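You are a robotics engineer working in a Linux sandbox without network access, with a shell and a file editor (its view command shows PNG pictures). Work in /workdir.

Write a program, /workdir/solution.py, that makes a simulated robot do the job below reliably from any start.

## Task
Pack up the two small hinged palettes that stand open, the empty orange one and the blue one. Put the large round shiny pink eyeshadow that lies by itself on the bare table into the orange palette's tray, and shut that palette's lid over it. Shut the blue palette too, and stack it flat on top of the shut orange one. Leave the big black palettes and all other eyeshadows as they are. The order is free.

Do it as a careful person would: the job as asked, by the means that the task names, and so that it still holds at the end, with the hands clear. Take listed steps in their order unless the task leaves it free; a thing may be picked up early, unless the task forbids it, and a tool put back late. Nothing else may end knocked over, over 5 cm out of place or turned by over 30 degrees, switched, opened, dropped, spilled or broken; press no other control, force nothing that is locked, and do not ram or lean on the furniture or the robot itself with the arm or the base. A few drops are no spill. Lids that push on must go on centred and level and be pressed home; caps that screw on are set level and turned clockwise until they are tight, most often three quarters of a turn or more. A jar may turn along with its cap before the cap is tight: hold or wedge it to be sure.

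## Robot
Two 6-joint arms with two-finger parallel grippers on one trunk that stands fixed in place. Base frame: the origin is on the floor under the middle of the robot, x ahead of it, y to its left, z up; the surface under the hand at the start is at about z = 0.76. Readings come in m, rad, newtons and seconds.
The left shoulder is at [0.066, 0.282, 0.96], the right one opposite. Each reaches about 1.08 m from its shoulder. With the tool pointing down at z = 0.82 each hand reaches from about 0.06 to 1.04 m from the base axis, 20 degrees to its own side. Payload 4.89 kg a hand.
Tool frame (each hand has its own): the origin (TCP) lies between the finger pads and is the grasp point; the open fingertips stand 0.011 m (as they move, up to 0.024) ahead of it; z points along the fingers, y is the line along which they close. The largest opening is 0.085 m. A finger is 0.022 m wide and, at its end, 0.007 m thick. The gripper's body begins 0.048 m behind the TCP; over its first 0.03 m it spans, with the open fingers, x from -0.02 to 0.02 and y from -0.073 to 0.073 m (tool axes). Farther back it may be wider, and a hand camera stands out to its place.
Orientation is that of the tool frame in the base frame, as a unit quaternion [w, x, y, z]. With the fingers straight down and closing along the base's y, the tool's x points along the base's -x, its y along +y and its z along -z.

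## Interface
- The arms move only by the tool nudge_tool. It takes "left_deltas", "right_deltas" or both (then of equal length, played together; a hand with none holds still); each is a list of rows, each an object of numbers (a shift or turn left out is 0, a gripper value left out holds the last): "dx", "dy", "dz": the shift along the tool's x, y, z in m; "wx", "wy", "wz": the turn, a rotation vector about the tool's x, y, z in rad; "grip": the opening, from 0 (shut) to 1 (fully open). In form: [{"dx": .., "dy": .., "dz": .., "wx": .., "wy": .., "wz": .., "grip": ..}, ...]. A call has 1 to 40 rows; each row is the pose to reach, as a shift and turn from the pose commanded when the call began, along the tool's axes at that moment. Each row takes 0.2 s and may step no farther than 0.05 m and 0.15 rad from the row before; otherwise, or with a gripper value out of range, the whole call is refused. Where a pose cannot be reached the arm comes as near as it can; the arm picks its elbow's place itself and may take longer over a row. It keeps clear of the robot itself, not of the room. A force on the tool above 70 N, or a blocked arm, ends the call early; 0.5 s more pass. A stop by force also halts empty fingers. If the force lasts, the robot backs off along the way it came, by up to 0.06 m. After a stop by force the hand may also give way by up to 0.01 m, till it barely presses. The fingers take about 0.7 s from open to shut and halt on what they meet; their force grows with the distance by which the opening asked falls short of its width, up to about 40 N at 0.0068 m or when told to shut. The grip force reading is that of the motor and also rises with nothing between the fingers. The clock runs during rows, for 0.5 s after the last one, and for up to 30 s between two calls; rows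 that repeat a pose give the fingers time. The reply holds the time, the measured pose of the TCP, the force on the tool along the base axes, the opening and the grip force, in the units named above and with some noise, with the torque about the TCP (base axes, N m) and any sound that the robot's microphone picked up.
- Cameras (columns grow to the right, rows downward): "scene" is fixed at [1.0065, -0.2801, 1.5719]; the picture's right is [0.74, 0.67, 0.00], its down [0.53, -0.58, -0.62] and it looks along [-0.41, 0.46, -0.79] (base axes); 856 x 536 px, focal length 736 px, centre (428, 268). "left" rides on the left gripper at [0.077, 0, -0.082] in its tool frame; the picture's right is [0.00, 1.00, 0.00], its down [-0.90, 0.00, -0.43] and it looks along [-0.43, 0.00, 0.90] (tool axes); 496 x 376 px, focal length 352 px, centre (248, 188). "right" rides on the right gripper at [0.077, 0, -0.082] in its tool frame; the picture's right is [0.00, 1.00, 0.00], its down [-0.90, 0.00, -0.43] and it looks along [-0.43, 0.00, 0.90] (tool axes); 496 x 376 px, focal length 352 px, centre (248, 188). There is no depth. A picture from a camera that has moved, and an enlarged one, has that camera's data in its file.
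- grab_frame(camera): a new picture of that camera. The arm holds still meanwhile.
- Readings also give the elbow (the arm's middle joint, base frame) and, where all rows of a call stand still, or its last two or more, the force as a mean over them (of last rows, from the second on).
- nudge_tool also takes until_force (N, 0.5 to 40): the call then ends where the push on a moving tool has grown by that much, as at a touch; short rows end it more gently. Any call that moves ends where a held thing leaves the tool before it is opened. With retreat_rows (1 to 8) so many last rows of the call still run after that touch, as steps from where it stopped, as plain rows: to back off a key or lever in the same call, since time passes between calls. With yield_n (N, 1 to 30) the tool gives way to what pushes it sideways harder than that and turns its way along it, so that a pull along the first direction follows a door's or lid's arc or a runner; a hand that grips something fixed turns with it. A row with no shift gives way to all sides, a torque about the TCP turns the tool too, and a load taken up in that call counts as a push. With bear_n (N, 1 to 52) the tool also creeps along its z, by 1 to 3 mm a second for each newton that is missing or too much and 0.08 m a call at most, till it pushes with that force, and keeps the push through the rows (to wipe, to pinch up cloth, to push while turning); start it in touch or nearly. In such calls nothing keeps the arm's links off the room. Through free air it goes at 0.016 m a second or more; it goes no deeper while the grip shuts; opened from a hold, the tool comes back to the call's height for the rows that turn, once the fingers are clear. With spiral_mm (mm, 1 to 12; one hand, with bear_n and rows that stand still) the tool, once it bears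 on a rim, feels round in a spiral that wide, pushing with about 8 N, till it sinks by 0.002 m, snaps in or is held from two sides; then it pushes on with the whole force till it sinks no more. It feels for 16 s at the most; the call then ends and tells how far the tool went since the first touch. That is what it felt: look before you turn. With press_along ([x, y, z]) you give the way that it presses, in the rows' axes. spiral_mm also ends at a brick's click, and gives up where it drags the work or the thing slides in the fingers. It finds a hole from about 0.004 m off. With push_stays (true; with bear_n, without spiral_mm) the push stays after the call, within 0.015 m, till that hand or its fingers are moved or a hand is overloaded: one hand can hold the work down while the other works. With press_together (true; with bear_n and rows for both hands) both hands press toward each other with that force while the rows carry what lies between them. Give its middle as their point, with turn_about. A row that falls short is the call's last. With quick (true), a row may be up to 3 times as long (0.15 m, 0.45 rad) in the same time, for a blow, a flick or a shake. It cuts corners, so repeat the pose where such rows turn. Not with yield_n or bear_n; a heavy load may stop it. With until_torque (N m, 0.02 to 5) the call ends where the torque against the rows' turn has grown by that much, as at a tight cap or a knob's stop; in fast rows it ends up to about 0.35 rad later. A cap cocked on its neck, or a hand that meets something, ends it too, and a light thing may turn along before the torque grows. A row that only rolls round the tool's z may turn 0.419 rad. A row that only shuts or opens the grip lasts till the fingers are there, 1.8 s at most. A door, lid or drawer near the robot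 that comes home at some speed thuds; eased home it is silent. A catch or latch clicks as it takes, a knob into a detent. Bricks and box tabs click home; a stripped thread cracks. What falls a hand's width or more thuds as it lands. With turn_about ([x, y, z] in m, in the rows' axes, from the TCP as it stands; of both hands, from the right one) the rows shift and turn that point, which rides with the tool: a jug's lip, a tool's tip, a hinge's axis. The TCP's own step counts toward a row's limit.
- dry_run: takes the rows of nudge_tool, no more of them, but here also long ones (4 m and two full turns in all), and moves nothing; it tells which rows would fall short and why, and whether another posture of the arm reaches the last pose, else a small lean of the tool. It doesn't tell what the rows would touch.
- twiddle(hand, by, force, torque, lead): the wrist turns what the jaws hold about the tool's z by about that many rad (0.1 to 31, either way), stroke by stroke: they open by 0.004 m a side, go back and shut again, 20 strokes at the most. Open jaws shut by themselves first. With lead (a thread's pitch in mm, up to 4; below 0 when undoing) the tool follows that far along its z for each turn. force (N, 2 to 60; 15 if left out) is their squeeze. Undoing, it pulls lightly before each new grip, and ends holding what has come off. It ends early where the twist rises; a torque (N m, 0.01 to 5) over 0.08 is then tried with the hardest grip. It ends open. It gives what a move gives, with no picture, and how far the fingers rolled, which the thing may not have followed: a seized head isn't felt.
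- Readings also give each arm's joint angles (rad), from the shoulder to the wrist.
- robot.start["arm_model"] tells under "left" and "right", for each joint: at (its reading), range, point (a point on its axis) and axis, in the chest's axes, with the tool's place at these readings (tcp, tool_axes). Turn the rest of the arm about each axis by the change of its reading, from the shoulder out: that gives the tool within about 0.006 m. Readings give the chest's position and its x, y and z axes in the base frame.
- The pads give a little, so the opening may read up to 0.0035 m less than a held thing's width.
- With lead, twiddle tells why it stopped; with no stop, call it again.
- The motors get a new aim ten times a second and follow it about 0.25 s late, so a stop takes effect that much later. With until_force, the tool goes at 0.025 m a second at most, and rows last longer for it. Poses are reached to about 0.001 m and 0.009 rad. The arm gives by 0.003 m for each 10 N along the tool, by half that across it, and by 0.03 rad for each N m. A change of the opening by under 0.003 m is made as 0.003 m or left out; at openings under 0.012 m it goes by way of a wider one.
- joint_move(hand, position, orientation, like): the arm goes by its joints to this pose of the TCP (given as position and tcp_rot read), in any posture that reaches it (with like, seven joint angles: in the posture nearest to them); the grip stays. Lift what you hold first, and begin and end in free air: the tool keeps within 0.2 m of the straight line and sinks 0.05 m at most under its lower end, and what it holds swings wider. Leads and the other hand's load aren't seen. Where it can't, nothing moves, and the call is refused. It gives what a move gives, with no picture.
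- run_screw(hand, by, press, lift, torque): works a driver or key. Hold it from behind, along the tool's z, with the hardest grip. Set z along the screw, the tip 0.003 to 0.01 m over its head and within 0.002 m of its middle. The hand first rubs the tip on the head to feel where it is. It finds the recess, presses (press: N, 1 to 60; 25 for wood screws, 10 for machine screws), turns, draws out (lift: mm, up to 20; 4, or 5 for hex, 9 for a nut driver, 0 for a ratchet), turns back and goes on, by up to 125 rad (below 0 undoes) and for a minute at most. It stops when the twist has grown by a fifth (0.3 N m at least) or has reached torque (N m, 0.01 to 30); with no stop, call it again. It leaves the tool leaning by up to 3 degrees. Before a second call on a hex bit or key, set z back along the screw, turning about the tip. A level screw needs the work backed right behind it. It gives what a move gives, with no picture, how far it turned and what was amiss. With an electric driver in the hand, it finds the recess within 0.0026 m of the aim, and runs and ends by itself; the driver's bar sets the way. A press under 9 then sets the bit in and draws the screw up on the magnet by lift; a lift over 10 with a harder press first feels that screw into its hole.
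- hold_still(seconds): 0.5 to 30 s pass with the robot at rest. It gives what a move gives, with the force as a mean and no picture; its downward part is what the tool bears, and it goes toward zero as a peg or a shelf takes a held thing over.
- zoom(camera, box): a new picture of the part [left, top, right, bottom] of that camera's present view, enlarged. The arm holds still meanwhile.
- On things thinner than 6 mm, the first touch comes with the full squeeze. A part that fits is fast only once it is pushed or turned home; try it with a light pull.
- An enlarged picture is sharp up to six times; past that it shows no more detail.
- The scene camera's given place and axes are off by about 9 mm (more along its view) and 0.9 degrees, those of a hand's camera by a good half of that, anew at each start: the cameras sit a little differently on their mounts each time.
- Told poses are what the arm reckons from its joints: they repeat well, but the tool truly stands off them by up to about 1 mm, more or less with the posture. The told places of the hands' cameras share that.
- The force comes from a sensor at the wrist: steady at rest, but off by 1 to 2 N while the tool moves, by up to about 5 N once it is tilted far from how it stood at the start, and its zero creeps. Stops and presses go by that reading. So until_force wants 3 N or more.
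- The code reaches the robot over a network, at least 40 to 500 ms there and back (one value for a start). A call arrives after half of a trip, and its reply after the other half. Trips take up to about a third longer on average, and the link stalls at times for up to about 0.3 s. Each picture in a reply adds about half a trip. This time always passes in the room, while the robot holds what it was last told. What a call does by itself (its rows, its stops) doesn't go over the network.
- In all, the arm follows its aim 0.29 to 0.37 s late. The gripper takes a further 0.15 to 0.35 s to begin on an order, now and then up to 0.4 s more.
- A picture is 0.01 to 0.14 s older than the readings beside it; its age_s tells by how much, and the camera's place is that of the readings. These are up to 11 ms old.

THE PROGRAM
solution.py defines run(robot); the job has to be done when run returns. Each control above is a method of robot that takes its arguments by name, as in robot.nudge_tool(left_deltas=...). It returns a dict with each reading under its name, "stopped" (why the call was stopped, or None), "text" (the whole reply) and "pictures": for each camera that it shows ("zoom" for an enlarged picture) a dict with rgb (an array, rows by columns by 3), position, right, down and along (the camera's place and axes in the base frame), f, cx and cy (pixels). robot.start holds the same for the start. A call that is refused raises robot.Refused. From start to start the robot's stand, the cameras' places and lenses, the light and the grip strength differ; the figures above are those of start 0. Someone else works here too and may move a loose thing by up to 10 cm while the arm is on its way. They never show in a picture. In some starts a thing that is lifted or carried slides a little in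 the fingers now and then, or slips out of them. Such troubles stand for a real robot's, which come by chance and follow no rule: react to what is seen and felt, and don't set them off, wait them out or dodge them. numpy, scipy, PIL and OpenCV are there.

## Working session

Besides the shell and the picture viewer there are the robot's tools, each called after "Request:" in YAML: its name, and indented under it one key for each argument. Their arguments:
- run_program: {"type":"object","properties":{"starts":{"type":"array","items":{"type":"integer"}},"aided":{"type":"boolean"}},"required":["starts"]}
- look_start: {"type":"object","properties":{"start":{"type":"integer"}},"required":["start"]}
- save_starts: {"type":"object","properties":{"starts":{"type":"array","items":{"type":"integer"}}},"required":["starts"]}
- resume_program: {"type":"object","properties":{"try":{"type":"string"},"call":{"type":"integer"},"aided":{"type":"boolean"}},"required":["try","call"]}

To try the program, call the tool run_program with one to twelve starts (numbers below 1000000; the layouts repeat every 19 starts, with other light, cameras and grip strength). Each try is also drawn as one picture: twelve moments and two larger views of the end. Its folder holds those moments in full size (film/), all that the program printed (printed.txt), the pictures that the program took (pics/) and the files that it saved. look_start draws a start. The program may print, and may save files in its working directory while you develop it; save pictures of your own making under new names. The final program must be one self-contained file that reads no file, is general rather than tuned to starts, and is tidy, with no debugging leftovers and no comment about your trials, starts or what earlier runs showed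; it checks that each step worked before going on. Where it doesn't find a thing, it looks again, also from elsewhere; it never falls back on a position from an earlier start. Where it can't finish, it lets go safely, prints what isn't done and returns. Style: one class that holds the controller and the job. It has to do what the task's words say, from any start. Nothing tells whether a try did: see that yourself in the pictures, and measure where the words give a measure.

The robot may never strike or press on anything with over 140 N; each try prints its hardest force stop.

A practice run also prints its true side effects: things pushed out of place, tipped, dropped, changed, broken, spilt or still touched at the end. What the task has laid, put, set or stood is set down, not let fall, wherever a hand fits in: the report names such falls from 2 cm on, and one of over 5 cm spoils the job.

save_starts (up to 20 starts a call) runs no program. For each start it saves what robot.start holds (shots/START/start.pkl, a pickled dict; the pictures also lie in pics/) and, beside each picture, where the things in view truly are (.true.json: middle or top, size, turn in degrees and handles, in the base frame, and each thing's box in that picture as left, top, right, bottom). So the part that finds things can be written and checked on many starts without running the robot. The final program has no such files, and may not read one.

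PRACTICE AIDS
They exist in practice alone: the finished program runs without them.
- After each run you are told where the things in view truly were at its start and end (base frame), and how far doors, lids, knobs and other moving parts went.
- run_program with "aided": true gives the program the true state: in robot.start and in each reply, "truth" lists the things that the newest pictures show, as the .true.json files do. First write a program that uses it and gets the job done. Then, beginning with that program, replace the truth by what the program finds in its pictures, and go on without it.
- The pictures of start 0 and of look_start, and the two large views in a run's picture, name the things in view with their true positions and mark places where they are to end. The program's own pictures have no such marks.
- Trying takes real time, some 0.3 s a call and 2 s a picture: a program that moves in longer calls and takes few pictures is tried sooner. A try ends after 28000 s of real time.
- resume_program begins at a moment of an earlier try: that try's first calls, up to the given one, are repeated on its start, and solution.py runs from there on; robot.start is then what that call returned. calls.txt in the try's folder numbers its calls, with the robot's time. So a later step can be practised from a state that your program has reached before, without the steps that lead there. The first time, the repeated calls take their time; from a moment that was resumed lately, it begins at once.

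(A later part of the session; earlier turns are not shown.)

```bash
cd /workdir; ls; wc -l main.py; sed -n 1,330p main.py
```

```text
main.py
pics
runs
shots
solution.py
start0
tmp
813 main.py
"""Pack up two hinged eyeshadow palettes with the left arm.

The loose pink pan goes into the orange palette's tray, both lids are pushed
shut, and the blue palette is stacked on the orange one. Things are found by
fitting their outlines to the coloured edges in a picture.

A thing's own frame has x from its front toward its hinge and z up from its foot.
Its pose is [x, y, level, yaw, roll, pitch]; level is its foot's height over the table.
"""
from types import SimpleNamespace

import cv2
import numpy as np
from scipy.optimize import least_squares
from scipy.spatial.transform import Rotation

UP = np.array([0.0, 0.0, 1.0])
TABLE = 0.76
WORKSPACE = np.array([[0.30, -0.38], [1.08, 0.55]])
SURVEY_SPOTS = [(0.62, 0.05, 1.12), (0.55, -0.15, 1.12), (0.74, 0.22, 1.12), (0.45, 0.20, 1.12)]
PARKING_SPOT = (0.38, -0.52, 1.15)
ATTEMPTS = 6

# The hand: how far the fingertips stand ahead of the TCP, and other measures in m.
TIP_SHUT, TIP_PINCH, TIP_OPEN = 0.024, 0.023, 0.014
FINGER_HALF_WIDTH = 0.011
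FULL_OPENING = 0.085
CAMERA_AHEAD = 0.077
SAFE_HEIGHT = 0.17
WRIST_SWING = np.radians(160)

# RGB weights that make a thing brighter than its surroundings.
PINK = np.array([1.0, 0.0, -0.75], np.float32)
ORANGE = np.array([1.0, 0.0, -0.5], np.float32)
BLUE = np.array([-0.45, -0.6, 1.0], np.float32)

TRAY_HALF, TRAY_FLOOR = 0.046, 0.004

# half: half sizes; holes: (x, y, half x, half y); symmetry: turn that leaves the outline alike.
PAN = SimpleNamespace(
    name="pink eyeshadow", tint=PINK, half=(0.013, 0.013), top=0.0035,
    holes=[], symmetry=0.0, lid=None)
ORANGE_OPEN = SimpleNamespace(
    name="orange palette", tint=ORANGE, half=(0.054, 0.054), top=0.011,
    holes=[(0.0, 0.0, TRAY_HALF, TRAY_HALF)], symmetry=np.pi / 2,
    lid=SimpleNamespace(hinge=(0.065, 0.013), length=0.108, thickness=0.003))
ORANGE_SHUT = SimpleNamespace(
    name="orange palette", tint=ORANGE, half=(0.055, 0.0545), top=0.014,
    holes=[], symmetry=np.pi / 2, lid=None)
BLUE_OPEN = SimpleNamespace(
    name="blue palette", tint=BLUE, half=(0.040, 0.075), top=0.010,
    holes=[(x, y, 0.0168, 0.0163) for x in (-0.0185, 0.0185) for y in (-0.054, -0.018, 0.018, 0.054)],
    symmetry=np.pi, lid=SimpleNamespace(hinge=(0.0425, 0.010), length=0.080, thickness=0.005))
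BLUE_SHUT = SimpleNamespace(
    name="blue palette", tint=BLUE, half=(0.040, 0.075), top=0.015,
    holes=[], symmetry=np.pi, lid=None)


def wrap(angle, period=2 * np.pi):
    """The equivalent of an angle that lies nearest to zero."""
    return (angle + period / 2) % period - period / 2


def heading(yaw):
    return np.array([np.cos(yaw), np.sin(yaw), 0.0])


def turn(rotation_vector):
    return Rotation.from_rotvec(rotation_vector).as_matrix()


def axes_of(pose):
    return turn(pose[3] * UP) @ turn([pose[4], pose[5], 0.0])


def to_base(pose, points):
    return np.asarray(points) @ axes_of(pose).T + pose[:3] + TABLE * UP


def to_thing(pose, points):
    return (np.asarray(points) - pose[:3] - TABLE * UP) @ axes_of(pose)


def project(view, points):
    local = (points - view.eye) @ view.axes
    return local[..., :2] / np.maximum(local[..., 2:], 1e-3) * view.f + view.centre


def sample(image, pixels):
    pixels = np.atleast_2d(pixels).astype(np.float32)
    grid = pixels if pixels.ndim == 3 else pixels[None]
    values = cv2.remap(image, grid, None, cv2.INTER_CUBIC, borderMode=cv2.BORDER_REPLICATE)
    return values if pixels.ndim == 3 else values[0]


def remounted(view, error):
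    """The view with its camera shifted and turned by a mounting error."""
    return SimpleNamespace(**{**vars(view), "eye": view.eye + view.axes @ error[:3],
                              "axes": view.axes @ turn(error[3:])})


class PalettePacker:
    def __init__(self, robot):
        self.robot = robot
        self.reading = robot.start
        self.arm = self.measure_arm(robot.start)
        self.table = TABLE
        self.mount_error = np.zeros(6)
        self.known = {}

    # ------------------------------------------------------------------ the job

    def run(self):
        steps = [("find the orange palette", self.get_ready),
                 ("put the pink eyeshadow into the tray", self.fill_tray),
                 ("shut the orange palette", lambda: self.shut(ORANGE_OPEN, ORANGE_SHUT)),
                 ("shut the blue palette", lambda: self.shut(BLUE_OPEN, BLUE_SHUT)),
                 ("stack the blue palette on the orange one", self.stack)]
        try:
            while steps:
                steps[0][1]()
                steps.pop(0)
            print("Done: both palettes are shut and stacked, with the eyeshadow inside.")
        except (RuntimeError, ValueError, self.robot.Refused) as trouble:
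            print(f"Not done: {'; '.join(name for name, _ in steps)} ({trouble}).")
        self.withdraw()

    def get_ready(self):
        self.park_right_arm()
        for _ in range(ATTEMPTS):
            if self.calibrate_camera(self.find(ORANGE_OPEN).pose):
                return
        raise RuntimeError("the views of the tray do not agree")

    def fill_tray(self):
        misses, brushed = 0, False
        for _ in range(2 * ATTEMPTS):
            seen = self.find_open(ORANGE_OPEN)
            tray, patch = seen.pose, self.pan_patch(seen)
            reach = np.abs(patch).max(1)
            share_inside = np.sum(reach < TRAY_HALF) * 1e-6 / (np.pi * PAN.half[0] ** 2)
            at_wall = np.any((reach > TRAY_HALF - 0.005) & (reach < ORANGE_OPEN.half[0] + 0.005))
            brushed = at_wall and (not brushed or 0.1 < share_inside < 0.85)
            if brushed:
                self.brush_off_rim(tray, patch)
            elif share_inside >= 0.85:
                return
            else:
                pan = self.find(PAN).pose
                x, y, _ = np.abs(to_thing(tray, to_base(pan, np.zeros(3))))
                along_wall = np.pi / 2 if x < y < ORANGE_OPEN.half[0] + 0.035 else np.pi
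                if self.pinch_pan(pan, tray[3] + along_wall + (0.0, 0.0, 0.6, -0.6)[misses % 4]):
                    self.lay_pan(tray)
                else:
                    misses += 1
            self.rise()
        raise RuntimeError("the eyeshadow does not lie in the tray")

    def pinch_pan(self, pan, yaw):
        """Take the pan by its rim, with the fingertips right down on the table."""
        self.set_opening(0.038)
        pan = self.home_in(PAN, pan, lambda pose: yaw, TIP_PINCH + 0.035)
        if pan is None:
            return False
        self.move(self.over(pan, TIP_PINCH + 0.008), yaw, step=0.01)
        if self.track(PAN, pan, within=0.004) is None:
            return False
        if not self.lower(0.014) or self.height() > TIP_PINCH + 0.0025:
            return False
        self.table = self.position()[2] - TIP_PINCH
        self.set_opening(0.021)
        if not self.holds(PAN):
            self.set_opening(0.038)
        return self.holds(PAN)

    def lay_pan(self, tray):
        """Carry the pan low over the rim and set it down just in front of the tray's middle."""
        spot = self.over(to_base(tray, [-0.010, 0.0, 0.0]), TIP_PINCH + ORANGE_OPEN.top + 0.007)
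        self.carry(PAN, spot, tray[3] + np.pi)
        self.set_down(PAN)

    def brush_off_rim(self, tray, patch):
        """Brush a pan that may rest on the tray's rim to the side on which most of it lies."""
        print("The eyeshadow may rest on the rim; brushing it off.")
        rim = (TRAY_HALF + ORANGE_OPEN.half[0]) / 2
        crossing, way = np.append(patch.mean(0), 0.0), np.zeros(3)
        axis = np.abs(crossing).argmax()
        way[axis] = np.sign(crossing[axis]) * (1 if abs(crossing[axis]) > rim else -1)
        crossing[axis] = np.sign(crossing[axis]) * rim
        start, end = to_base(tray, [crossing - 0.032 * way, crossing + 0.002 * way])
        self.brush(start, end - start, ORANGE_OPEN.top, tray[3] + np.pi)

    def shut(self, opened, closed):
        """Push the lid over, press it home, and check by eye and by its felt height."""
        felt_shut = False
        for _ in range(ATTEMPTS):
            seen = self.find_open(opened, closed)
            if seen.shape is closed and felt_shut:
                return
            self.set_opening(0.0)
            if seen.shape is opened:
                self.push_lid(seen)
            else:
                self.travel(self.over(seen.pose, TIP_SHUT + closed.top + 0.02), seen.pose[3] + np.pi)
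            felt_shut = self.lower(0.045, force=6) and abs(self.height() - TIP_SHUT - closed.top) < 0.003
            self.rise()
        raise RuntimeError(f"the lid of the {opened.name} does not lie shut")

    def push_lid(self, seen):
        """Come down behind the lid and lead it along its arc with the shut fingertips."""
        lid, yaw = seen.shape.lid, self.wrist_yaw(seen.pose, seen.pose[3] + np.pi)

        def behind(angle, radius):
            point = self.lid_point(lid, angle, radius, 0.0, lid.thickness / 2)
            return to_base(seen.pose, point + [FINGER_HALF_WIDTH, 0.0, TIP_SHUT]) + (self.table - TABLE) * UP

        radius = 0.78 * lid.length
        start = behind(max(seen.lid_angle, np.pi / 2), lid.length) + 0.014 * heading(seen.pose[3])
        start[2] = behind(seen.lid_angle, radius)[2]
        self.travel(start + 0.035 * UP, yaw)
        if self.move(start, yaw, step=0.005, until_force=4):
            return
        self.move(behind(seen.lid_angle, radius), yaw, step=0.006)
        angles = np.arange(seen.lid_angle, np.radians(15), -np.radians(4))
        self.follow([(behind(a, radius), yaw, self.lean_for(behind(a, radius))) for a in angles])

    def stack(self):
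        for _ in range(2 * ATTEMPTS):
            seen = self.find_open(BLUE_SHUT, BLUE_OPEN)
            if seen.shape is BLUE_OPEN:
                self.shut(BLUE_OPEN, BLUE_SHUT)
                continue
            blue, orange = seen.pose, self.find_under(seen)
            offset = to_thing(orange, to_base(blue, np.zeros(3)))[:2]
            raised = blue[2] > 0.4 * ORANGE_SHUT.top and self.crowds(blue, orange)
            on_top = raised and np.abs(offset).max() < ORANGE_SHUT.half[0] - 0.006
            if on_top and np.linalg.norm(offset) < 0.008:
                return
            if raised and not on_top:
                print("The blue palette leans on the orange one; pushing it off.")
                way, half = self.way_apart(blue, orange)
                start = to_base(blue, np.zeros(3)) - (half + FINGER_HALF_WIDTH + 0.012) * way
                self.brush(start, 0.065 * way, ORANGE_SHUT.top + 0.001, self.across(blue))
            elif not raised and self.crowds(blue, orange):
                print("The blue palette lies against the orange one; drawing it clear.")
                self.draw(blue, self.way_apart(blue, orange)[0])
            elif not raised and self.lean_for(self.over(blue, 0.06)).any():
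                print("The blue palette lies too far out to grip; drawing it nearer.")
                self.draw(blue, heading(np.arctan2(*(orange - blue)[1::-1])))
            elif self.grip_palette(blue, ORANGE_SHUT.top if on_top else 0.0):
                self.lay_palette(orange)
            self.rise()
        raise RuntimeError("the blue palette does not lie flat on the orange one")

    @staticmethod
    def way_apart(blue, orange):
        """The blue palette's own axis that leads soonest off the orange one, and its half size along it."""
        offset = to_thing(blue, to_base(orange, np.zeros(3)))[:2]
        axis = np.argmin(BLUE_SHUT.half - np.abs(offset))
        return -np.sign(offset[axis]) * heading(blue[3] + axis * np.pi / 2), BLUE_SHUT.half[axis]

    @staticmethod
    def crowds(blue, orange):
        """Whether the blue palette, with room for the fingers, reaches over the orange one."""
        x, y = np.meshgrid(np.linspace(-1, 1, 9), np.linspace(-1, 1, 9))
        area = np.stack([x * (BLUE_SHUT.half[0] + 0.018), y * BLUE_SHUT.half[1], 0 * x], -1)
        inside = np.abs(to_thing(orange, to_base(blue, area))[..., :2]) < ORANGE_SHUT.half[0] + 0.002
        return inside.all(-1).any()

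    def draw(self, blue, way):
        """Draw the blue palette over the table with the fingertips pressed on its lid."""
        yaw = self.across(blue)
        self.set_opening(0.0)
        self.travel(self.over(to_base(blue, np.zeros(3)) + 0.015 * way, TIP_SHUT + 0.04), yaw)
        if self.lower(0.03):
            self.move(self.position() + 0.055 * way, yaw, step=0.004, bear_n=6)

    def grip_palette(self, blue, level):
        """Straddle the blue palette's width, which leaves the open jaws little play."""
        self.set_opening(FULL_OPENING)
        blue = np.array([*blue[:2], level, blue[3], 0.0, 0.0])
        blue = self.home_in(BLUE_SHUT, blue, self.across, level + TIP_OPEN + BLUE_SHUT.top + 0.036)
        if blue is None:
            return False
        grip_height = level + TIP_OPEN + 0.004
        for _ in range(3):
            free_moment = np.array(self.reading["left_moment"])
            self.lower(self.height() - grip_height)
            if self.height() < grip_height + 0.003:
                self.set_opening(0.073)
                if not self.holds(BLUE_SHUT):
                    self.set_opening(FULL_OPENING)
                return self.holds(BLUE_SHUT)
            print("A finger met the blue palette's lid; shifting toward that finger.")
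            toward_finger = np.cross(UP, np.array(self.reading["left_moment"]) - free_moment)
            closing = self.tool_axes()[:, 1]
            self.move(self.position() + 0.005 * UP, self.attitude()[0])
            self.move(self.position() + 0.002 * np.sign(toward_finger @ closing) * closing, self.attitude()[0])
        return False

    def lay_palette(self, orange):
        """Carry the blue palette just above the orange one and set it down, centred and square."""
        yaw = self.attitude()[0]
        spot = self.over(orange, TIP_OPEN + 0.004 + ORANGE_SHUT.top + 0.010)
        self.carry(BLUE_SHUT, spot, yaw + wrap(orange[3] - yaw, np.pi / 2))
        self.set_down(BLUE_SHUT)

    def withdraw(self):
        """Set down whatever is still held, and lift the hand clear."""
        try:
            for shape in filter(self.holds, (PAN, BLUE_SHUT)):
                self.set_down(shape)
            self.rise(SAFE_HEIGHT + 0.05)
        except self.robot.Refused as trouble:
            print(f"The hand could not be lifted clear ({trouble}).")

    # ------------------------------------------------------------------ looking for things

    def find(self, *shapes):
        """Get a close view of a thing in any of its shapes, looking elsewhere if need be."""
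        for lead in self.leads(shapes):
            yaw = self.view_yaw(shapes[0], lead)
            for swing in (0.0, 1.0):
                seen = self.detect(self.look_at(lead, yaw + swing), shapes, lead)
                if seen and np.linalg.norm((seen.pose - lead)[:2]) > 0.03:
                    seen = self.detect(self.look_at(seen.pose, yaw + swing), shapes, seen.pose)
                if seen:
                    self.known[seen.shape.name] = seen.pose
                    return seen
        raise RuntimeError(f"the {shapes[0].name} is nowhere to be seen")
```

```bash
cd /workdir; sed -n 330,820p main.py
```

```text
        raise RuntimeError(f"the {shapes[0].name} is nowhere to be seen")

    def leads(self, shapes):
        """Places worth a close look: the last known one, then what wider views suggest."""
        last = self.known.get(shapes[0].name)
        if last is not None:
            yield last
        for spot in 2 * [None, *SURVEY_SPOTS]:
            if spot is not None:
                self.set_opening(FULL_OPENING)
                self.travel(np.array(spot), np.pi)
            seen = self.detect(self.picture("scene" if spot is None else "left"), shapes, last, need=0.45)
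            if seen:
                yield seen.pose

    def find_open(self, *shapes):
        """Find a palette and, if it stands open, its hinge's side and its lid's angle."""
        seen = self.find(*shapes)
        if seen.shape.lid:
            views = [seen.view]
            self.place_lid(seen, views)
            facing = seen.pose[3] + np.pi
            for yaw in (facing, facing - 1.0):
                if seen.lid_score < 0.5 or abs(wrap(self.attitude()[0] - seen.pose[3] - np.pi)) > 1.1:
                    views.append(self.look_at(seen.pose, yaw))
                    self.place_lid(seen, views)
            self.known[seen.shape.name] = seen.pose
        return seen

    def find_under(self, blue):
        """The pose of the shut orange palette, which the blue one may partly cover."""
        last = self.known[ORANGE_SHUT.name]
        if np.linalg.norm((blue.pose - last)[:2]) < 0.16:
            for yaw in (blue.pose[3] + np.pi / 2, blue.pose[3]):
                view = self.look_at(last, self.wrist_yaw(last, yaw, np.pi))
                seen = self.detect(view, [ORANGE_SHUT], last, cover=blue)
                if seen:
                    self.known[ORANGE_SHUT.name] = seen.pose
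                    return seen.pose
        return self.find(ORANGE_SHUT).pose

    def home_in(self, shape, pose, yaw_for, height):
        """Hover over a thing until it is seen lying still right under the hand; None if it is not."""
        self.travel(self.over(pose, height), yaw_for(pose))
        for tolerance in (0.0008, 0.0008, 0.0012, 0.002):
            self.move(self.over(pose, height), yaw_for(pose))
            last, pose = pose, self.track(shape, pose, within=0.008)
            if pose is None:
                break
            if max(np.linalg.norm(pose[:2] - other[:2]) for other in (last, self.position())) < tolerance:
                return pose
        print(f"The {shape.name} is not where it was; looking again.")
        return None

    def track(self, shape, pose, within):
        """The thing's pose in a new picture, if it is still near the given one."""
        seen = self.fit(self.picture("left"), shape, pose)
        if seen is None or seen.support < 0.6:
            return None
        found = self.settled(seen, pose[2])
        return found if np.linalg.norm((found - pose)[:2]) < within else None

    def view_yaw(self, shape, pose):
        """Face an open palette's lid, and look at the shut blue palette along its length."""
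        if shape is BLUE_SHUT:
            return self.across(pose)
        if shape is PAN:
            return self.attitude()[0]
        return pose[3] + np.pi if shape.name in self.known else self.wrist_yaw(pose, pose[3], shape.symmetry)

    def look_at(self, pose, yaw, height=SAFE_HEIGHT + 0.01, aside=0.0):
        yaw = self.wrist_yaw(pose, yaw)
        back = 0.33 * (height + 0.07) - CAMERA_AHEAD
        self.set_opening(FULL_OPENING)
        self.travel(self.over(pose, height) + back * heading(yaw) + aside * heading(yaw + np.pi / 2), yaw)
        return self.picture("left")

    def picture(self, camera):
        shot = self.robot.grab_frame(camera=camera)["pictures"][camera]
        view = self.view_of(shot)
        return remounted(view, self.mount_error) if camera == "left" else view

    @staticmethod
    def view_of(shot):
        return SimpleNamespace(
            rgb=cv2.GaussianBlur(np.asarray(shot["rgb"], np.float32), (0, 0), 0.8),
            eye=np.array(shot["position"], float),
            axes=np.column_stack([shot["right"], shot["down"], shot["along"]]),
            f=shot["f"], centre=np.array([shot["cx"], shot["cy"]]) - 0.5)

    def calibrate_camera(self, tray):
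        """Find the hand camera's mounting error from views of the tray from three sides."""
        self.mount_error = np.zeros(6)
        middle = self.wrist_middle(tray)
        sightings = []
        for swing, height, aside in ((-1.7, 0.18, 0.06), (0.0, 0.32, 0.0), (1.7, 0.18, -0.06), (0.9, 0.17, 0.03)):
            seen = self.detect(self.look_at(tray, middle + swing, height, aside), [ORANGE_OPEN], tray)
            sightings += [seen] if seen else []
        if len(sightings) < 3:
            return False
        error, pose, misfit = self.solve_mount(sightings)
        if misfit > 1.6:
            return False
        self.mount_error = error
        seen = SimpleNamespace(shape=ORANGE_OPEN, pose=pose)
        self.place_lid(seen, [remounted(s.view, error) for s in sightings])
        self.known[ORANGE_OPEN.name] = seen.pose
        return True

    # ------------------------------------------------------------------ reading pictures

    @staticmethod
    def solve_mount(sightings):
        """The mounting error and tray pose that suit all views, and the worst view's misfit in pixels."""
        first = sightings[0].pose

        def misfits(x):
            for seen in sightings:
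                yaw = x[8] + np.round((seen.fitted[3] - first[3]) / (np.pi / 2)) * np.pi / 2
                pose = np.array([x[6], x[7], 0.0, yaw, 0.0, 0.0])
                pixels = project(remounted(seen.view, x[:6]), to_base(pose, seen.edges.points))
                yield ((pixels - seen.edges.pixels) * seen.edges.normals).sum(1)

        spread = np.array([0.005] * 3 + [0.01] * 3)
        x = least_squares(lambda x: np.concatenate([*misfits(x), x[:6] / spread]),
                          [0.0] * 6 + [first[0], first[1], first[3]],
                          loss="soft_l1", f_scale=0.4, x_scale=0.01).x
        worst = max(np.median(np.abs(m)) for m in misfits(x))
        return x[:6], np.array([x[6], x[7], 0.0, x[8], 0.0, 0.0]), worst

    def detect(self, view, shapes, near=None, need=0.6, cover=None):
        """The best sighting of the first of the shapes that shows in a view, or None."""
        def merit(seen):
            distance = 0.0 if near is None else np.linalg.norm((seen.fitted - near)[:2])
            return seen.support * seen.edges.visible - 2 * distance

        for shape in shapes:
            levels = (0.0, ORANGE_SHUT.top) if shape is BLUE_SHUT else (0.0,)
            guesses = [pose for level in levels for pose in self.guesses(view, shape, level, near)]
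            fits = [self.fit(view, shape, guess, cover, may_tilt=shape is BLUE_SHUT)
                    for guess in guesses + ([] if near is None else [near])]
            fits = [seen for seen in fits if seen and seen.support > need and self.looks_right(seen, cover)]
            if fits:
                best = max(fits, key=merit)
                best.pose = self.settled(best, np.clip(best.fitted[2], 0.0, levels[-1]))
                if near is not None and shape.symmetry:
                    best.pose[3] = near[3] + wrap(best.pose[3] - near[3], shape.symmetry)
                return best
        return None

    def guesses(self, view, shape, level, near):
        """Likely poses: where the outline matches the edges of the picture, seen as from above."""
        cell = 0.0015
        low, high = WORKSPACE if near is None else (near[:2] - 0.19, near[:2] + 0.19)
        x, y = np.meshgrid(np.arange(low[0], high[0], cell), np.arange(low[1], high[1], cell))
        pixels = project(view, np.stack([x, y, np.full_like(x, TABLE + level + shape.top)], -1))
        image = view.rgb @ shape.tint
        image = cv2.GaussianBlur(image, (0, 0), 0.5 * cell * view.f / (view.eye[2] - TABLE))
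        plan = cv2.GaussianBlur(sample(image, pixels), (0, 0), 1.0)
        slopes = np.array([cv2.Sobel(plan, cv2.CV_32F, *d) / 8 for d in ((1, 0), (0, 1))])
        slopes *= self.in_picture(view, pixels) / (np.hypot(*slopes) + 5)
        points, inward = self.outline(shape)
        size = int(np.hypot(*shape.half) / cell) + 2
        score, yaws = np.zeros_like(plan), np.zeros_like(plan)
        for yaw in np.arange(0, shape.symmetry or 0.01, np.radians(4)):
            columns, rows = np.round(points @ turn(yaw * UP).T / cell).astype(int).T[:2] + size
            match = 0
            for slope, weights in zip(slopes, (inward @ turn(yaw * UP).T).T):
                kernel = np.zeros((2 * size + 1,) * 2, np.float32)
                np.add.at(kernel, (rows, columns), weights / len(points))
                match = match + cv2.filter2D(slope, -1, kernel, borderType=cv2.BORDER_CONSTANT)
            yaws[match > score] = yaw
            score = np.maximum(score, match)
        peaks = np.argwhere((score == cv2.dilate(score, np.ones((13, 13)))) & (score > 0.12))
        peaks = sorted(map(tuple, peaks), key=lambda at: -score[at])[:12 if shape is PAN else 6]
        return [np.array([x[at], y[at], level, yaws[at], 0.0, 0.0]) for at in peaks]

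    @staticmethod
    def outline(shape, eye=None, with_holes=True):
        """Points on a shape's edges, each with the way into the coloured face.

        Where a side shows to the eye, the silhouette runs along its foot and not its top."""
        if shape is PAN:
            inward = -np.array([heading(a) for a in np.linspace(0, 2 * np.pi, 40, endpoint=False)])
            return -shape.half[0] * inward + shape.top * UP, inward
        points, inward = [], []
        for (x, y, *half), sign in [((0.0, 0.0, *shape.half), -1)] + [(hole, 1) for hole in shape.holes if with_holes]:
            for axis, side in ((0, -1), (0, 1), (1, -1), (1, 1)):
                out, along = side * np.eye(3)[axis], np.eye(3)[1 - axis]
                shows = sign < 0 and eye is not None and eye @ out > half[axis]
                middle = np.array([x, y, 0.0 if shows else shape.top]) + half[axis] * out
                span = half[1 - axis] - 0.004
                steps = np.linspace(-span, span, int(span / (0.0015 if sign < 0 or len(shape.holes) == 1 else 0.003)))
                points += [middle + step * along for step in steps]
                inward += [sign * out] * len(steps)
        return np.array(points), np.array(inward)

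    @staticmethod
    def in_picture(view, pixels):
        return ((pixels > 3) & (pixels < np.array(view.rgb.shape[1::-1]) - 4)).all(-1)

    def in_sight(self, view, pixels, cover):
        """Which pixels lie in the picture and are not hidden by the covering thing."""
        free = self.in_picture(view, pixels)
        if cover:
            (x, y), top = np.add(cover.shape.half, 0.003), cover.shape.top
            corners = [(i, j, k) for i in (-x, x) for j in (-y, y) for k in (0.0, top)]
            hull = cv2.convexHull(project(view, to_base(cover.fitted, corners)).astype(np.float32))
            free &= [cv2.pointPolygonTest(hull, tuple(map(float, p)), False) < 0 for p in pixels]
        return free

    def edges(self, view, image, shape, pose, reach, cover):
        """For each visible point of the outline, the strongest edge within reach (m) across it."""
        points, inward = self.outline(shape, to_thing(pose, view.eye))
        pixels = project(view, to_base(pose, points))
        free = self.in_sight(view, pixels, cover)
        if free.mean() < (0.3 if cover else 0.45):
            return None
        points, inward, pixels = points[free], inward[free], pixels[free]
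        along = project(view, to_base(pose, points + 0.001 * np.cross(UP, inward))) - pixels
        across = project(view, to_base(pose, points + 0.001 * inward)) - pixels
        scale = np.linalg.norm(along, axis=1).mean() / 0.001
        along /= np.linalg.norm(along, axis=1, keepdims=True)
        normals = across - along * (across * along).sum(1, keepdims=True)
        normals /= np.linalg.norm(normals, axis=1, keepdims=True)
        count = int(4 * max(reach * scale, 2.5))
        steps = np.arange(-count - 4, count + 5) / 4
        lines = pixels[:, None] + steps[:, None] * normals[:, None]
        profile = sum(sample(image, lines + k * along[:, None]) for k in (-1, 0, 1)) / 3
        rise = profile[:, 8:] - profile[:, :-8]
        best = (rise * (1 - 0.4 * (4 * steps[4:-4] / count) ** 2)).argmax(1)
        shifts, strength = steps[4:-4][best], rise[np.arange(len(best)), best]
        sharp, slack = strength > 6, max(1.0, 0.0007 * scale) * (1.0 if shape is PAN else 1.75)
        return SimpleNamespace(
            points=points[sharp], normals=normals[sharp], pixels=(pixels + shifts[:, None] * normals)[sharp],
            visible=free.mean(), support=np.mean(sharp & (np.abs(shifts) <= slack)))

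    def fit(self, view, shape, guess, cover=None, may_tilt=False):
        """Draw a guessed pose onto the edges; support is the share of the outline that has one."""
        image = view.rgb @ shape.tint
        spread = np.array([1.0, 1.0, 0.02, 1.0, 0.08, 0.08] if may_tilt else [1.0, 1.0, 0.005, 1.0, 0.001, 0.001])
        pose = guess
        for reach in (0.005, 0.003, 0.002, 0.002, None):
            edges = self.edges(view, image, shape, pose, reach or 0.003, cover)
            if edges is None or len(edges.points) < 12:
                return None
            if reach:
                def misfit(pose):
                    gaps = project(view, to_base(pose, edges.points)) - edges.pixels
                    return np.concatenate([(gaps * edges.normals).sum(1), (pose - guess) / spread])
                pose = least_squares(misfit, pose, loss="soft_l1", f_scale=0.5, x_scale=0.01, max_nfev=12).x
        return SimpleNamespace(shape=shape, view=view, fitted=pose, edges=edges, support=edges.support)

    @staticmethod
    def settled(seen, level):
        """A fitted pose, slid along the line of sight until it lies flat at a given level."""
        ray = to_base(seen.fitted, seen.shape.top * UP) - seen.view.eye
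        centre = seen.view.eye + ray * (TABLE + level + seen.shape.top - seen.view.eye[2]) / ray[2]
        return np.array([centre[0], centre[1], level, seen.fitted[3], 0.0, 0.0])

    def looks_right(self, seen, cover):
        """Check what the outline cannot tell: only a shut palette is of one colour, the pan is pink and alone."""
        shape, view = seen.shape, seen.view
        if abs(seen.fitted[2]) > 0.1 * (view.eye[2] - TABLE):
            return False

        def colours(points):
            pixels = project(view, to_base(seen.fitted, points))
            return sample(view.rgb, pixels)[self.in_sight(view, pixels, cover)]

        points, inward = self.outline(shape, with_holes=False)
        around = np.vstack([points - k * inward for k in (0.004, 0.009, 0.015)])
        face = colours(np.vstack([points * [k, k, 1] for k in (0.2, 0.4, 0.6, 0.8, 0.92 if cover else 0.7)]))
        border, ground = colours(points + 0.002 * inward), colours(around)
        if min(len(face), len(border), len(ground)) == 0:
            return False
        colour = np.median(face if shape is PAN else border, axis=0)
        step = (colour - np.median(ground, axis=0)) @ shape.tint
        if shape is not PAN:
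            plain = np.mean(np.linalg.norm(face - colour, axis=1) < 0.3 * np.linalg.norm(colour)) > 0.67
            return step > 12 and plain == (not shape.holes)
        red, green, blue = colour
        pink = 0.55 * red < green < 0.9 * red and 0.42 * red < blue < 0.82 * red
        whole = seen.support > 0.8 and step > 35 and np.mean((colour - face) @ PINK < step / 2) > 0.9
        at_tray = ORANGE_OPEN.name in self.known and \
            np.abs(to_thing(self.known[ORANGE_OPEN.name], to_base(seen.fitted, np.zeros(3)))).max() < 0.09
        neighbours = np.mean(ground[:, :2].max(1) - ground[:, 2] > 0.22 * red)
        return pink and whole and neighbours < (0.3 if at_tray else 0.08)

    @staticmethod
    def pan_patch(tray):
        """The square millimetres, in the tray's frame, where the pan shows inside it or by its walls."""
        shape, view = tray.shape, tray.view
        x, y = np.meshgrid(np.arange(-0.075, 0.040, 0.001), np.arange(-0.075, 0.075, 0.001))
        tops, eye = np.stack([x, y, np.full_like(x, shape.top)], -1), to_thing(tray.pose, view.eye)
        feet = eye + (tops - eye) * eye[2] / (eye[2] - shape.top)
        reach = np.abs([tops, feet])[..., :2].max(-1)
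        wall = (reach.min(0) < shape.half[0] + 0.002) & (reach.max(0) > TRAY_HALF - 0.002)
        warmth = sample(view.rgb @ PINK, project(view, to_base(tray.pose, tops)))
        warm = warmth > 0.55 * np.median(warmth[reach[0] < TRAY_HALF]) + 0.45 * np.median(warmth[wall])
        return tops[cv2.morphologyEx(np.uint8(warm & ~wall), cv2.MORPH_OPEN, np.ones((5, 5))) > 0, :2]

    @staticmethod
    def lid_point(lid, angle, radius, side, back):
        """A point of the lid in the palette's frame: out from the hinge, along it, and off its back."""
        cos, sin = np.cos(angle), np.sin(angle)
        return np.stack(np.broadcast_arrays(lid.hinge[0] - radius * cos + back * sin, side,
                                            lid.hinge[1] + radius * sin + back * cos), -1)

    def place_lid(self, seen, views):
        """Turn a sighting so that its x points to the hinge, and give it its lid's angle."""
        shape, lid = seen.shape, seen.shape.lid
        across, up = np.linspace(-0.9, 0.9, 20) * shape.half[1], np.linspace(0.35, 0.95, 10) * lid.length
        images = [view.rgb @ shape.tint for view in views]

        def border(angle, margin):
            width = shape.half[1] + margin
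            return np.vstack([self.lid_point(lid, angle, lid.length + margin, across, 0.0),
                              self.lid_point(lid, angle, up, width, 0.0), self.lid_point(lid, angle, up, -width, 0.0)])

        options = []
        for yaw in seen.pose[3] + np.arange(0, 2 * np.pi - 0.01, shape.symmetry):
            pose = np.array([*seen.pose[:3], yaw, 0.0, 0.0])
            for angle in np.radians(np.arange(45, 151, 1.5)):
                contrasts = []
                for view, image in zip(views, images):
                    inner, outer = (project(view, to_base(pose, border(angle, m))) for m in (-0.002, 0.006))
                    contrasts.append(np.tanh((sample(image, inner) - sample(image, outer)) / 30)
                                     * self.in_picture(view, outer))
                options.append((np.mean(contrasts), angle, pose))
        seen.lid_score, seen.lid_angle, seen.pose = max(options, key=lambda option: option[0])

    # ------------------------------------------------------------------ moving

    @staticmethod
    def measure_arm(start):
        """The left arm's measures that bound its reach."""
        model = start["arm_model"]["left"]
        point, axis = np.array(model["point"]), np.array(model["axis"][1])

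        def in_plane(link):
            return np.linalg.norm(link - (link @ axis) * axis)

        return SimpleNamespace(
            base=point[0] + start["chest position"], offset=abs((model["tcp"] - point[0]) @ axis),
            span=in_plane(point[3] - point[1]) + in_plane(point[4] - point[3]),
            wrist=abs(np.cross(axis, model["tool_axes"][2]) @ (model["tcp"] - point[4])),
            hand=abs((model["tcp"] - point[4]) @ model["tool_axes"][2]))

    def position(self):
        return np.array(self.reading["left_position"])

    def tool_axes(self, hand="left"):
        return Rotation.from_quat(np.roll(self.reading[f"{hand}_tcp_rot"], -1)).as_matrix()

    def height(self):
        return self.position()[2] - self.table

    def over(self, place, height):
        return np.array([place[0], place[1], self.table + height])

    def attitude(self):
        """The hand's yaw (toward its camera) and its lean from straight down (a rotation vector)."""
        axes = self.tool_axes()
        lean = np.cross(-UP, axes[:, 2])
        lean *= np.arccos(np.clip(-axes[2, 2], -1, 1)) / max(np.linalg.norm(lean), 1e-9)
        x, y, _ = turn(-lean) @ axes[:, 0]
        middle = self.wrist_middle(self.position())
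        return middle + wrap(np.arctan2(y, x) - middle), lean

    def wrist_middle(self, place):
        """The yaw at which the wrist is in the middle of its range, with the hand over a place."""
        x, y = place[:2] - self.arm.base[:2]
        return np.pi + np.arctan2(y, x) + np.arcsin(min(self.arm.offset / np.hypot(x, y), 1.0))

    def wrist_yaw(self, place, yaw, period=2 * np.pi):
        """The equivalent of a yaw that suits the wrist best over a place."""
        middle = self.wrist_middle(place)
        return middle + np.clip(wrap(yaw - middle, period), -WRIST_SWING, WRIST_SWING)

    def across(self, pose):
        """The yaw at which the jaws close across a palette, from its front to its hinge."""
        return self.wrist_yaw(pose, pose[3] + np.pi / 2, np.pi)

    def lean_for(self, goal):
        """The least outward lean with which the arm reaches a point."""
        arm = self.arm
        out = np.sqrt(max(np.sum((goal - arm.base)[:2] ** 2) - arm.offset ** 2, 0.0))
        for lean in np.arange(0.0, 0.6, 0.02):
            cos, sin = np.cos(lean), np.sin(lean)
            wrist = (out - arm.hand * sin - arm.wrist * cos, goal[2] - arm.base[2] + arm.hand * cos - arm.wrist * sin)
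            if np.hypot(*wrist) < arm.span - 0.012:
                break
        return lean * heading(self.wrist_middle(goal) + np.pi / 2)

    def follow(self, poses, **options):
        """Lead the left hand through poses (point, yaw, lean); tells whether it was stopped."""
        start, axes = self.position(), self.tool_axes()
        rows = []
        for point, yaw, lean in poses + ([] if options else poses[-1:]):
            goal = turn(lean) @ np.column_stack([heading(yaw), -heading(yaw + np.pi / 2), -UP])
            change = [*((point - start) @ axes), *Rotation.from_matrix(axes.T @ goal).as_rotvec()]
            rows.append(dict(zip(("dx", "dy", "dz", "wx", "wy", "wz"), map(float, change))))
        self.reading = self.robot.nudge_tool(left_deltas=rows, **options)
        return bool(self.reading["stopped"])

    def move(self, goal, yaw, step=0.035, **options):
        """Move in a straight line; tells whether the hand was stopped."""
        start, (start_yaw, start_lean) = self.position(), self.attitude()
        shift, swing, tip = goal - start, self.wrist_yaw(goal, yaw) - start_yaw, self.lean_for(goal) - start_lean
        rows = max(np.linalg.norm(shift) / step, (abs(swing) + np.linalg.norm(tip)) / 0.12)
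        shares = np.linspace(0, 1, int(rows) + 2)[1:]
        for first in range(0, len(shares), 39):
            poses = [(start + s * shift, start_yaw + s * swing, start_lean + s * tip) for s in shares[first:first + 39]]
            if self.follow(poses, **options):
                return True
        return False

    def travel(self, goal, yaw):
        """Go to a point with the empty hand, passing above everything on the table."""
        safe = self.table + SAFE_HEIGHT
        swing = self.wrist_yaw(goal, yaw) - self.attitude()[0]
        if np.linalg.norm(goal - self.position()) < 0.002 and abs(swing) < 0.02:
            return
        self.rise()
        failed = self.move(np.array([goal[0], goal[1], max(goal[2], safe)]), yaw)
        if goal[2] < safe and not failed:
            failed = np.linalg.norm((goal - self.position())[:2]) > 0.01 or self.move(goal, yaw, step=0.02)
        if failed:
            raise RuntimeError(f"the hand did not get to its place: {self.reading['stopped'] or 'out of reach'}")

    def rise(self, height=SAFE_HEIGHT):
        if self.height() < height - 0.005:
            self.move(self.over(self.position(), height), self.attitude()[0], step=0.025)

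    def lower(self, depth, force=4):
        """Go straight down until the hand meets something; tells whether it did."""
        return self.move(self.position() - depth * UP, self.attitude()[0], step=0.002, until_force=force)

    def brush(self, start, stroke, level, yaw):
        """Push something aside with the shut fingertips, skimming over a surface at a level."""
        self.set_opening(0.0)
        self.travel(self.over(start, TIP_SHUT + level + 0.031), yaw)
        if self.lower(0.030):
            self.move(self.position() + 0.003 * UP, yaw)
        self.move(self.position() + stroke, yaw, step=0.003, until_force=5)
        self.rise()

    def carry(self, shape, goal, yaw):
        """Lift a held thing to the goal's height and take it there slowly, for as long as it is held."""
        lifted = np.append(self.position()[:2], goal[2])
        for point, point_yaw, step in ((lifted, self.attitude()[0], 0.005), (goal, yaw, 0.015)):
            if self.move(point, point_yaw, step=step) or not self.holds(shape):
                print(f"The {shape.name} did not come all the way; looking again.")
                return

    def set_down(self, shape):
        """Lower the thing, if it is still held, until it rests; let go and draw the fingers off it."""
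        if self.holds(shape):
            self.lower(self.height() - TIP_OPEN)
        self.known[shape.name][:2] = self.position()[:2]
        self.set_opening(min(2 * shape.half[0] + 0.010, FULL_OPENING))
        self.move(self.position() + 0.025 * UP, self.attitude()[0], step=0.008)

    def set_opening(self, opening):
        if abs(self.reading["left_grip_width"] - opening) > 0.002:
            self.reading = self.robot.nudge_tool(left_deltas=[{"grip": opening / FULL_OPENING}])

    def holds(self, shape):
        fits = abs(self.reading["left_grip_width"] - 2 * shape.half[0]) < 0.003
        return fits and self.reading["left_gripper_force"] > 5

    def park_right_arm(self):
        """Take the idle arm up and back, out of the way of the other and of the cameras."""
        shift = (np.array(PARKING_SPOT) - self.reading["right_position"]) @ self.tool_axes("right")
        shares = np.linspace(0, 1, int(np.linalg.norm(shift) / 0.035) + 2)[1:]
        rows = [dict(zip(("dx", "dy", "dz"), map(float, share * shift))) for share in shares]
        self.reading = self.robot.nudge_tool(right_deltas=rows)
        if self.reading["stopped"]:
            raise RuntimeError(f"the right arm was held up: {self.reading['stopped']}")


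def run(robot):
    PalettePacker(robot).run()
```

```bash
cd /workdir; cat tmp/aug5.py; ls runs | tail -30; diff main.py tmp/main_v32.py
```

```text
import pickle, sys, numpy as np, cv2
sys.path.insert(0,'/workdir'); sys.path.insert(0,'/workdir/tmp')
import main as M, aug
from multiprocessing import Pool
P=aug.P
pick={}
for l in pickle.load(open('tmp/lab.pkl','rb')):
    if l[1]=='oo': pick[l[0].split('/')[1]]=l
def job(l):
    cv2.setNumThreads(1)
    v=aug.load(l[0]); s=P.detect(v,[M.ORANGE_OPEN],l[2]); lev=s.fitted[2]; out=[]
    for e in (-0.030,-0.024,-0.018,0.018,0.024,0.030):
        w=M.remounted(v,np.array([0,0,(lev-e)/0.9,0,0,0]))
        t=P.detect(w,[M.ORANGE_OPEN],l[2]+[0.012,-0.01,0,0.03,0,0])
        out.append(bool(t and t.support>0.85))
    return lev,out
if __name__=='__main__':
    with Pool(2) as p: R=p.map(job,list(pick.values()))
    print(np.sort([round(r[0]*1000) for r in R]), np.std([r[0] for r in R]).round(4)); print(np.mean([r[1] for r in R],0))
016_start109
016_start110
016_start111
016_start112
016_start113
016_start114
016_start115
016_start116
016_start117
016_start118
016_start119
016_start120
017_start112
018_start112
019_start112
020_start112
021_start112
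022_start123457
022_start250003
022_start314159
022_start38561
022_start4217
022_start480021
022_start555123
022_start678901
022_start777019
022_start860443
022_start90210
022_start999331
023_start555123
33,35c33,34
< PINK = np.array([1.0, 0.0, -0.75], np.float32)
< ORANGE = np.array([1.0, 0.0, -0.5], np.float32)
< BLUE = np.array([-0.45, -0.6, 1.0], np.float32)
---
> WARM = np.array([1.0, 0.0, -0.75], np.float32)
> COOL = np.array([-0.45, -0.6, 1.0], np.float32)
41c40
<     name="pink eyeshadow", tint=PINK, half=(0.013, 0.013), top=0.0035,
---
>     name="pink eyeshadow", tint=WARM, half=(0.013, 0.013), top=0.0035,
44c43
<     name="orange palette", tint=ORANGE, half=(0.054, 0.054), top=0.011,
---
>     name="orange palette", tint=WARM, half=(0.054, 0.054), top=0.011,
48c47
<     name="orange palette", tint=ORANGE, half=(0.055, 0.0545), top=0.014,
---
>     name="orange palette", tint=WARM, half=(0.055, 0.0545), top=0.014,
51c50
<     name="blue palette", tint=BLUE, half=(0.040, 0.075), top=0.010,
---
>     name="blue palette", tint=COOL, half=(0.040, 0.075), top=0.010,
55c54
<     name="blue palette", tint=BLUE, half=(0.040, 0.075), top=0.015,
---
>     name="blue palette", tint=COOL, half=(0.040, 0.075), top=0.015,
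504c503
<         peaks = sorted(map(tuple, peaks), key=lambda at: -score[at])[:12 if shape is PAN else 6]
---
>         peaks = sorted(map(tuple, peaks), key=lambda at: -score[at])[:12 if shape is PAN else 3]
609,610c608,609
<             plain = np.mean(np.linalg.norm(face - colour, axis=1) < 0.3 * np.linalg.norm(colour)) > 0.67
<             return step > 12 and plain == (not shape.holes)
---
>             hollow = np.mean(face @ shape.tint < colour @ shape.tint / 2) > 0.33
>             return hollow if shape.holes else step > 15 and not hollow
612,613c611,612
<         pink = 0.55 * red < green < 0.9 * red and 0.42 * red < blue < 0.82 * red
<         whole = seen.support > 0.8 and step > 35 and np.mean((colour - face) @ PINK < step / 2) > 0.9
---
>         pink = 0.55 * red < green < 0.85 * red and 0.42 * red < blue < 0.78 * red
>         whole = seen.support > 0.8 and step > 35 and np.mean((colour - face) @ WARM < step / 2) > 0.9
616c615
<         neighbours = np.mean(ground[:, :2].max(1) - ground[:, 2] > 0.22 * red)
---
>         neighbours = np.mean(ground[:, :2].max(1) - ground[:, 2] > (red - blue) / 2)
628c627
<         warmth = sample(view.rgb @ PINK, project(view, to_base(tray.pose, tops)))
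---
>         warmth = sample(view.rgb @ WARM, project(view, to_base(tray.pose, tops)))
```

```bash
cd /workdir; cp main.py tmp/main_v33.py; time python3 tmp/aug5.py; sed -i 's/> 0.1 \* (view.eye\[2\] - TABLE)/> 0.13 * (view.eye[2] - TABLE)/' main.py; python3 tmp/aug5.py; cp tmp/main_v33.py main.py
```

```text
[-13  -9  -8  -6  -6  -6  -5  -5  -5  -5  -5  -4  -4  -3  -2  -1  -1   0
   0   0   0   1   1   2   2   3   3   3   3   5   5   7   8  13  16] 0.0059
[0.         0.08571429 1.         1.         0.02857143 0.        ]
[-13  -9  -8  -6  -6  -6  -5  -5  -5  -5  -5  -4  -4  -3  -2  -1  -1   0
   0   0   0   1   1   2   2   3   3   3   3   5   5   7   8  13  16] 0.0059
[0.         0.17142857 1.         1.         0.02857143 0.        ]
real	0m57.209s
user	1m39.576s
sys	0m0.372s
```

```bash
cd /workdir; awk 'length>120' main.py | wc -l; python3 -m pyflakes main.py 2>&1 | head; cp main.py solution.py; md5sum main.py solution.py
```

```text
0
python3.13: No module named pyflakes
9a238cae572126566d4cf57398e4a83b  main.py
9a238cae572126566d4cf57398e4a83b  solution.py
```

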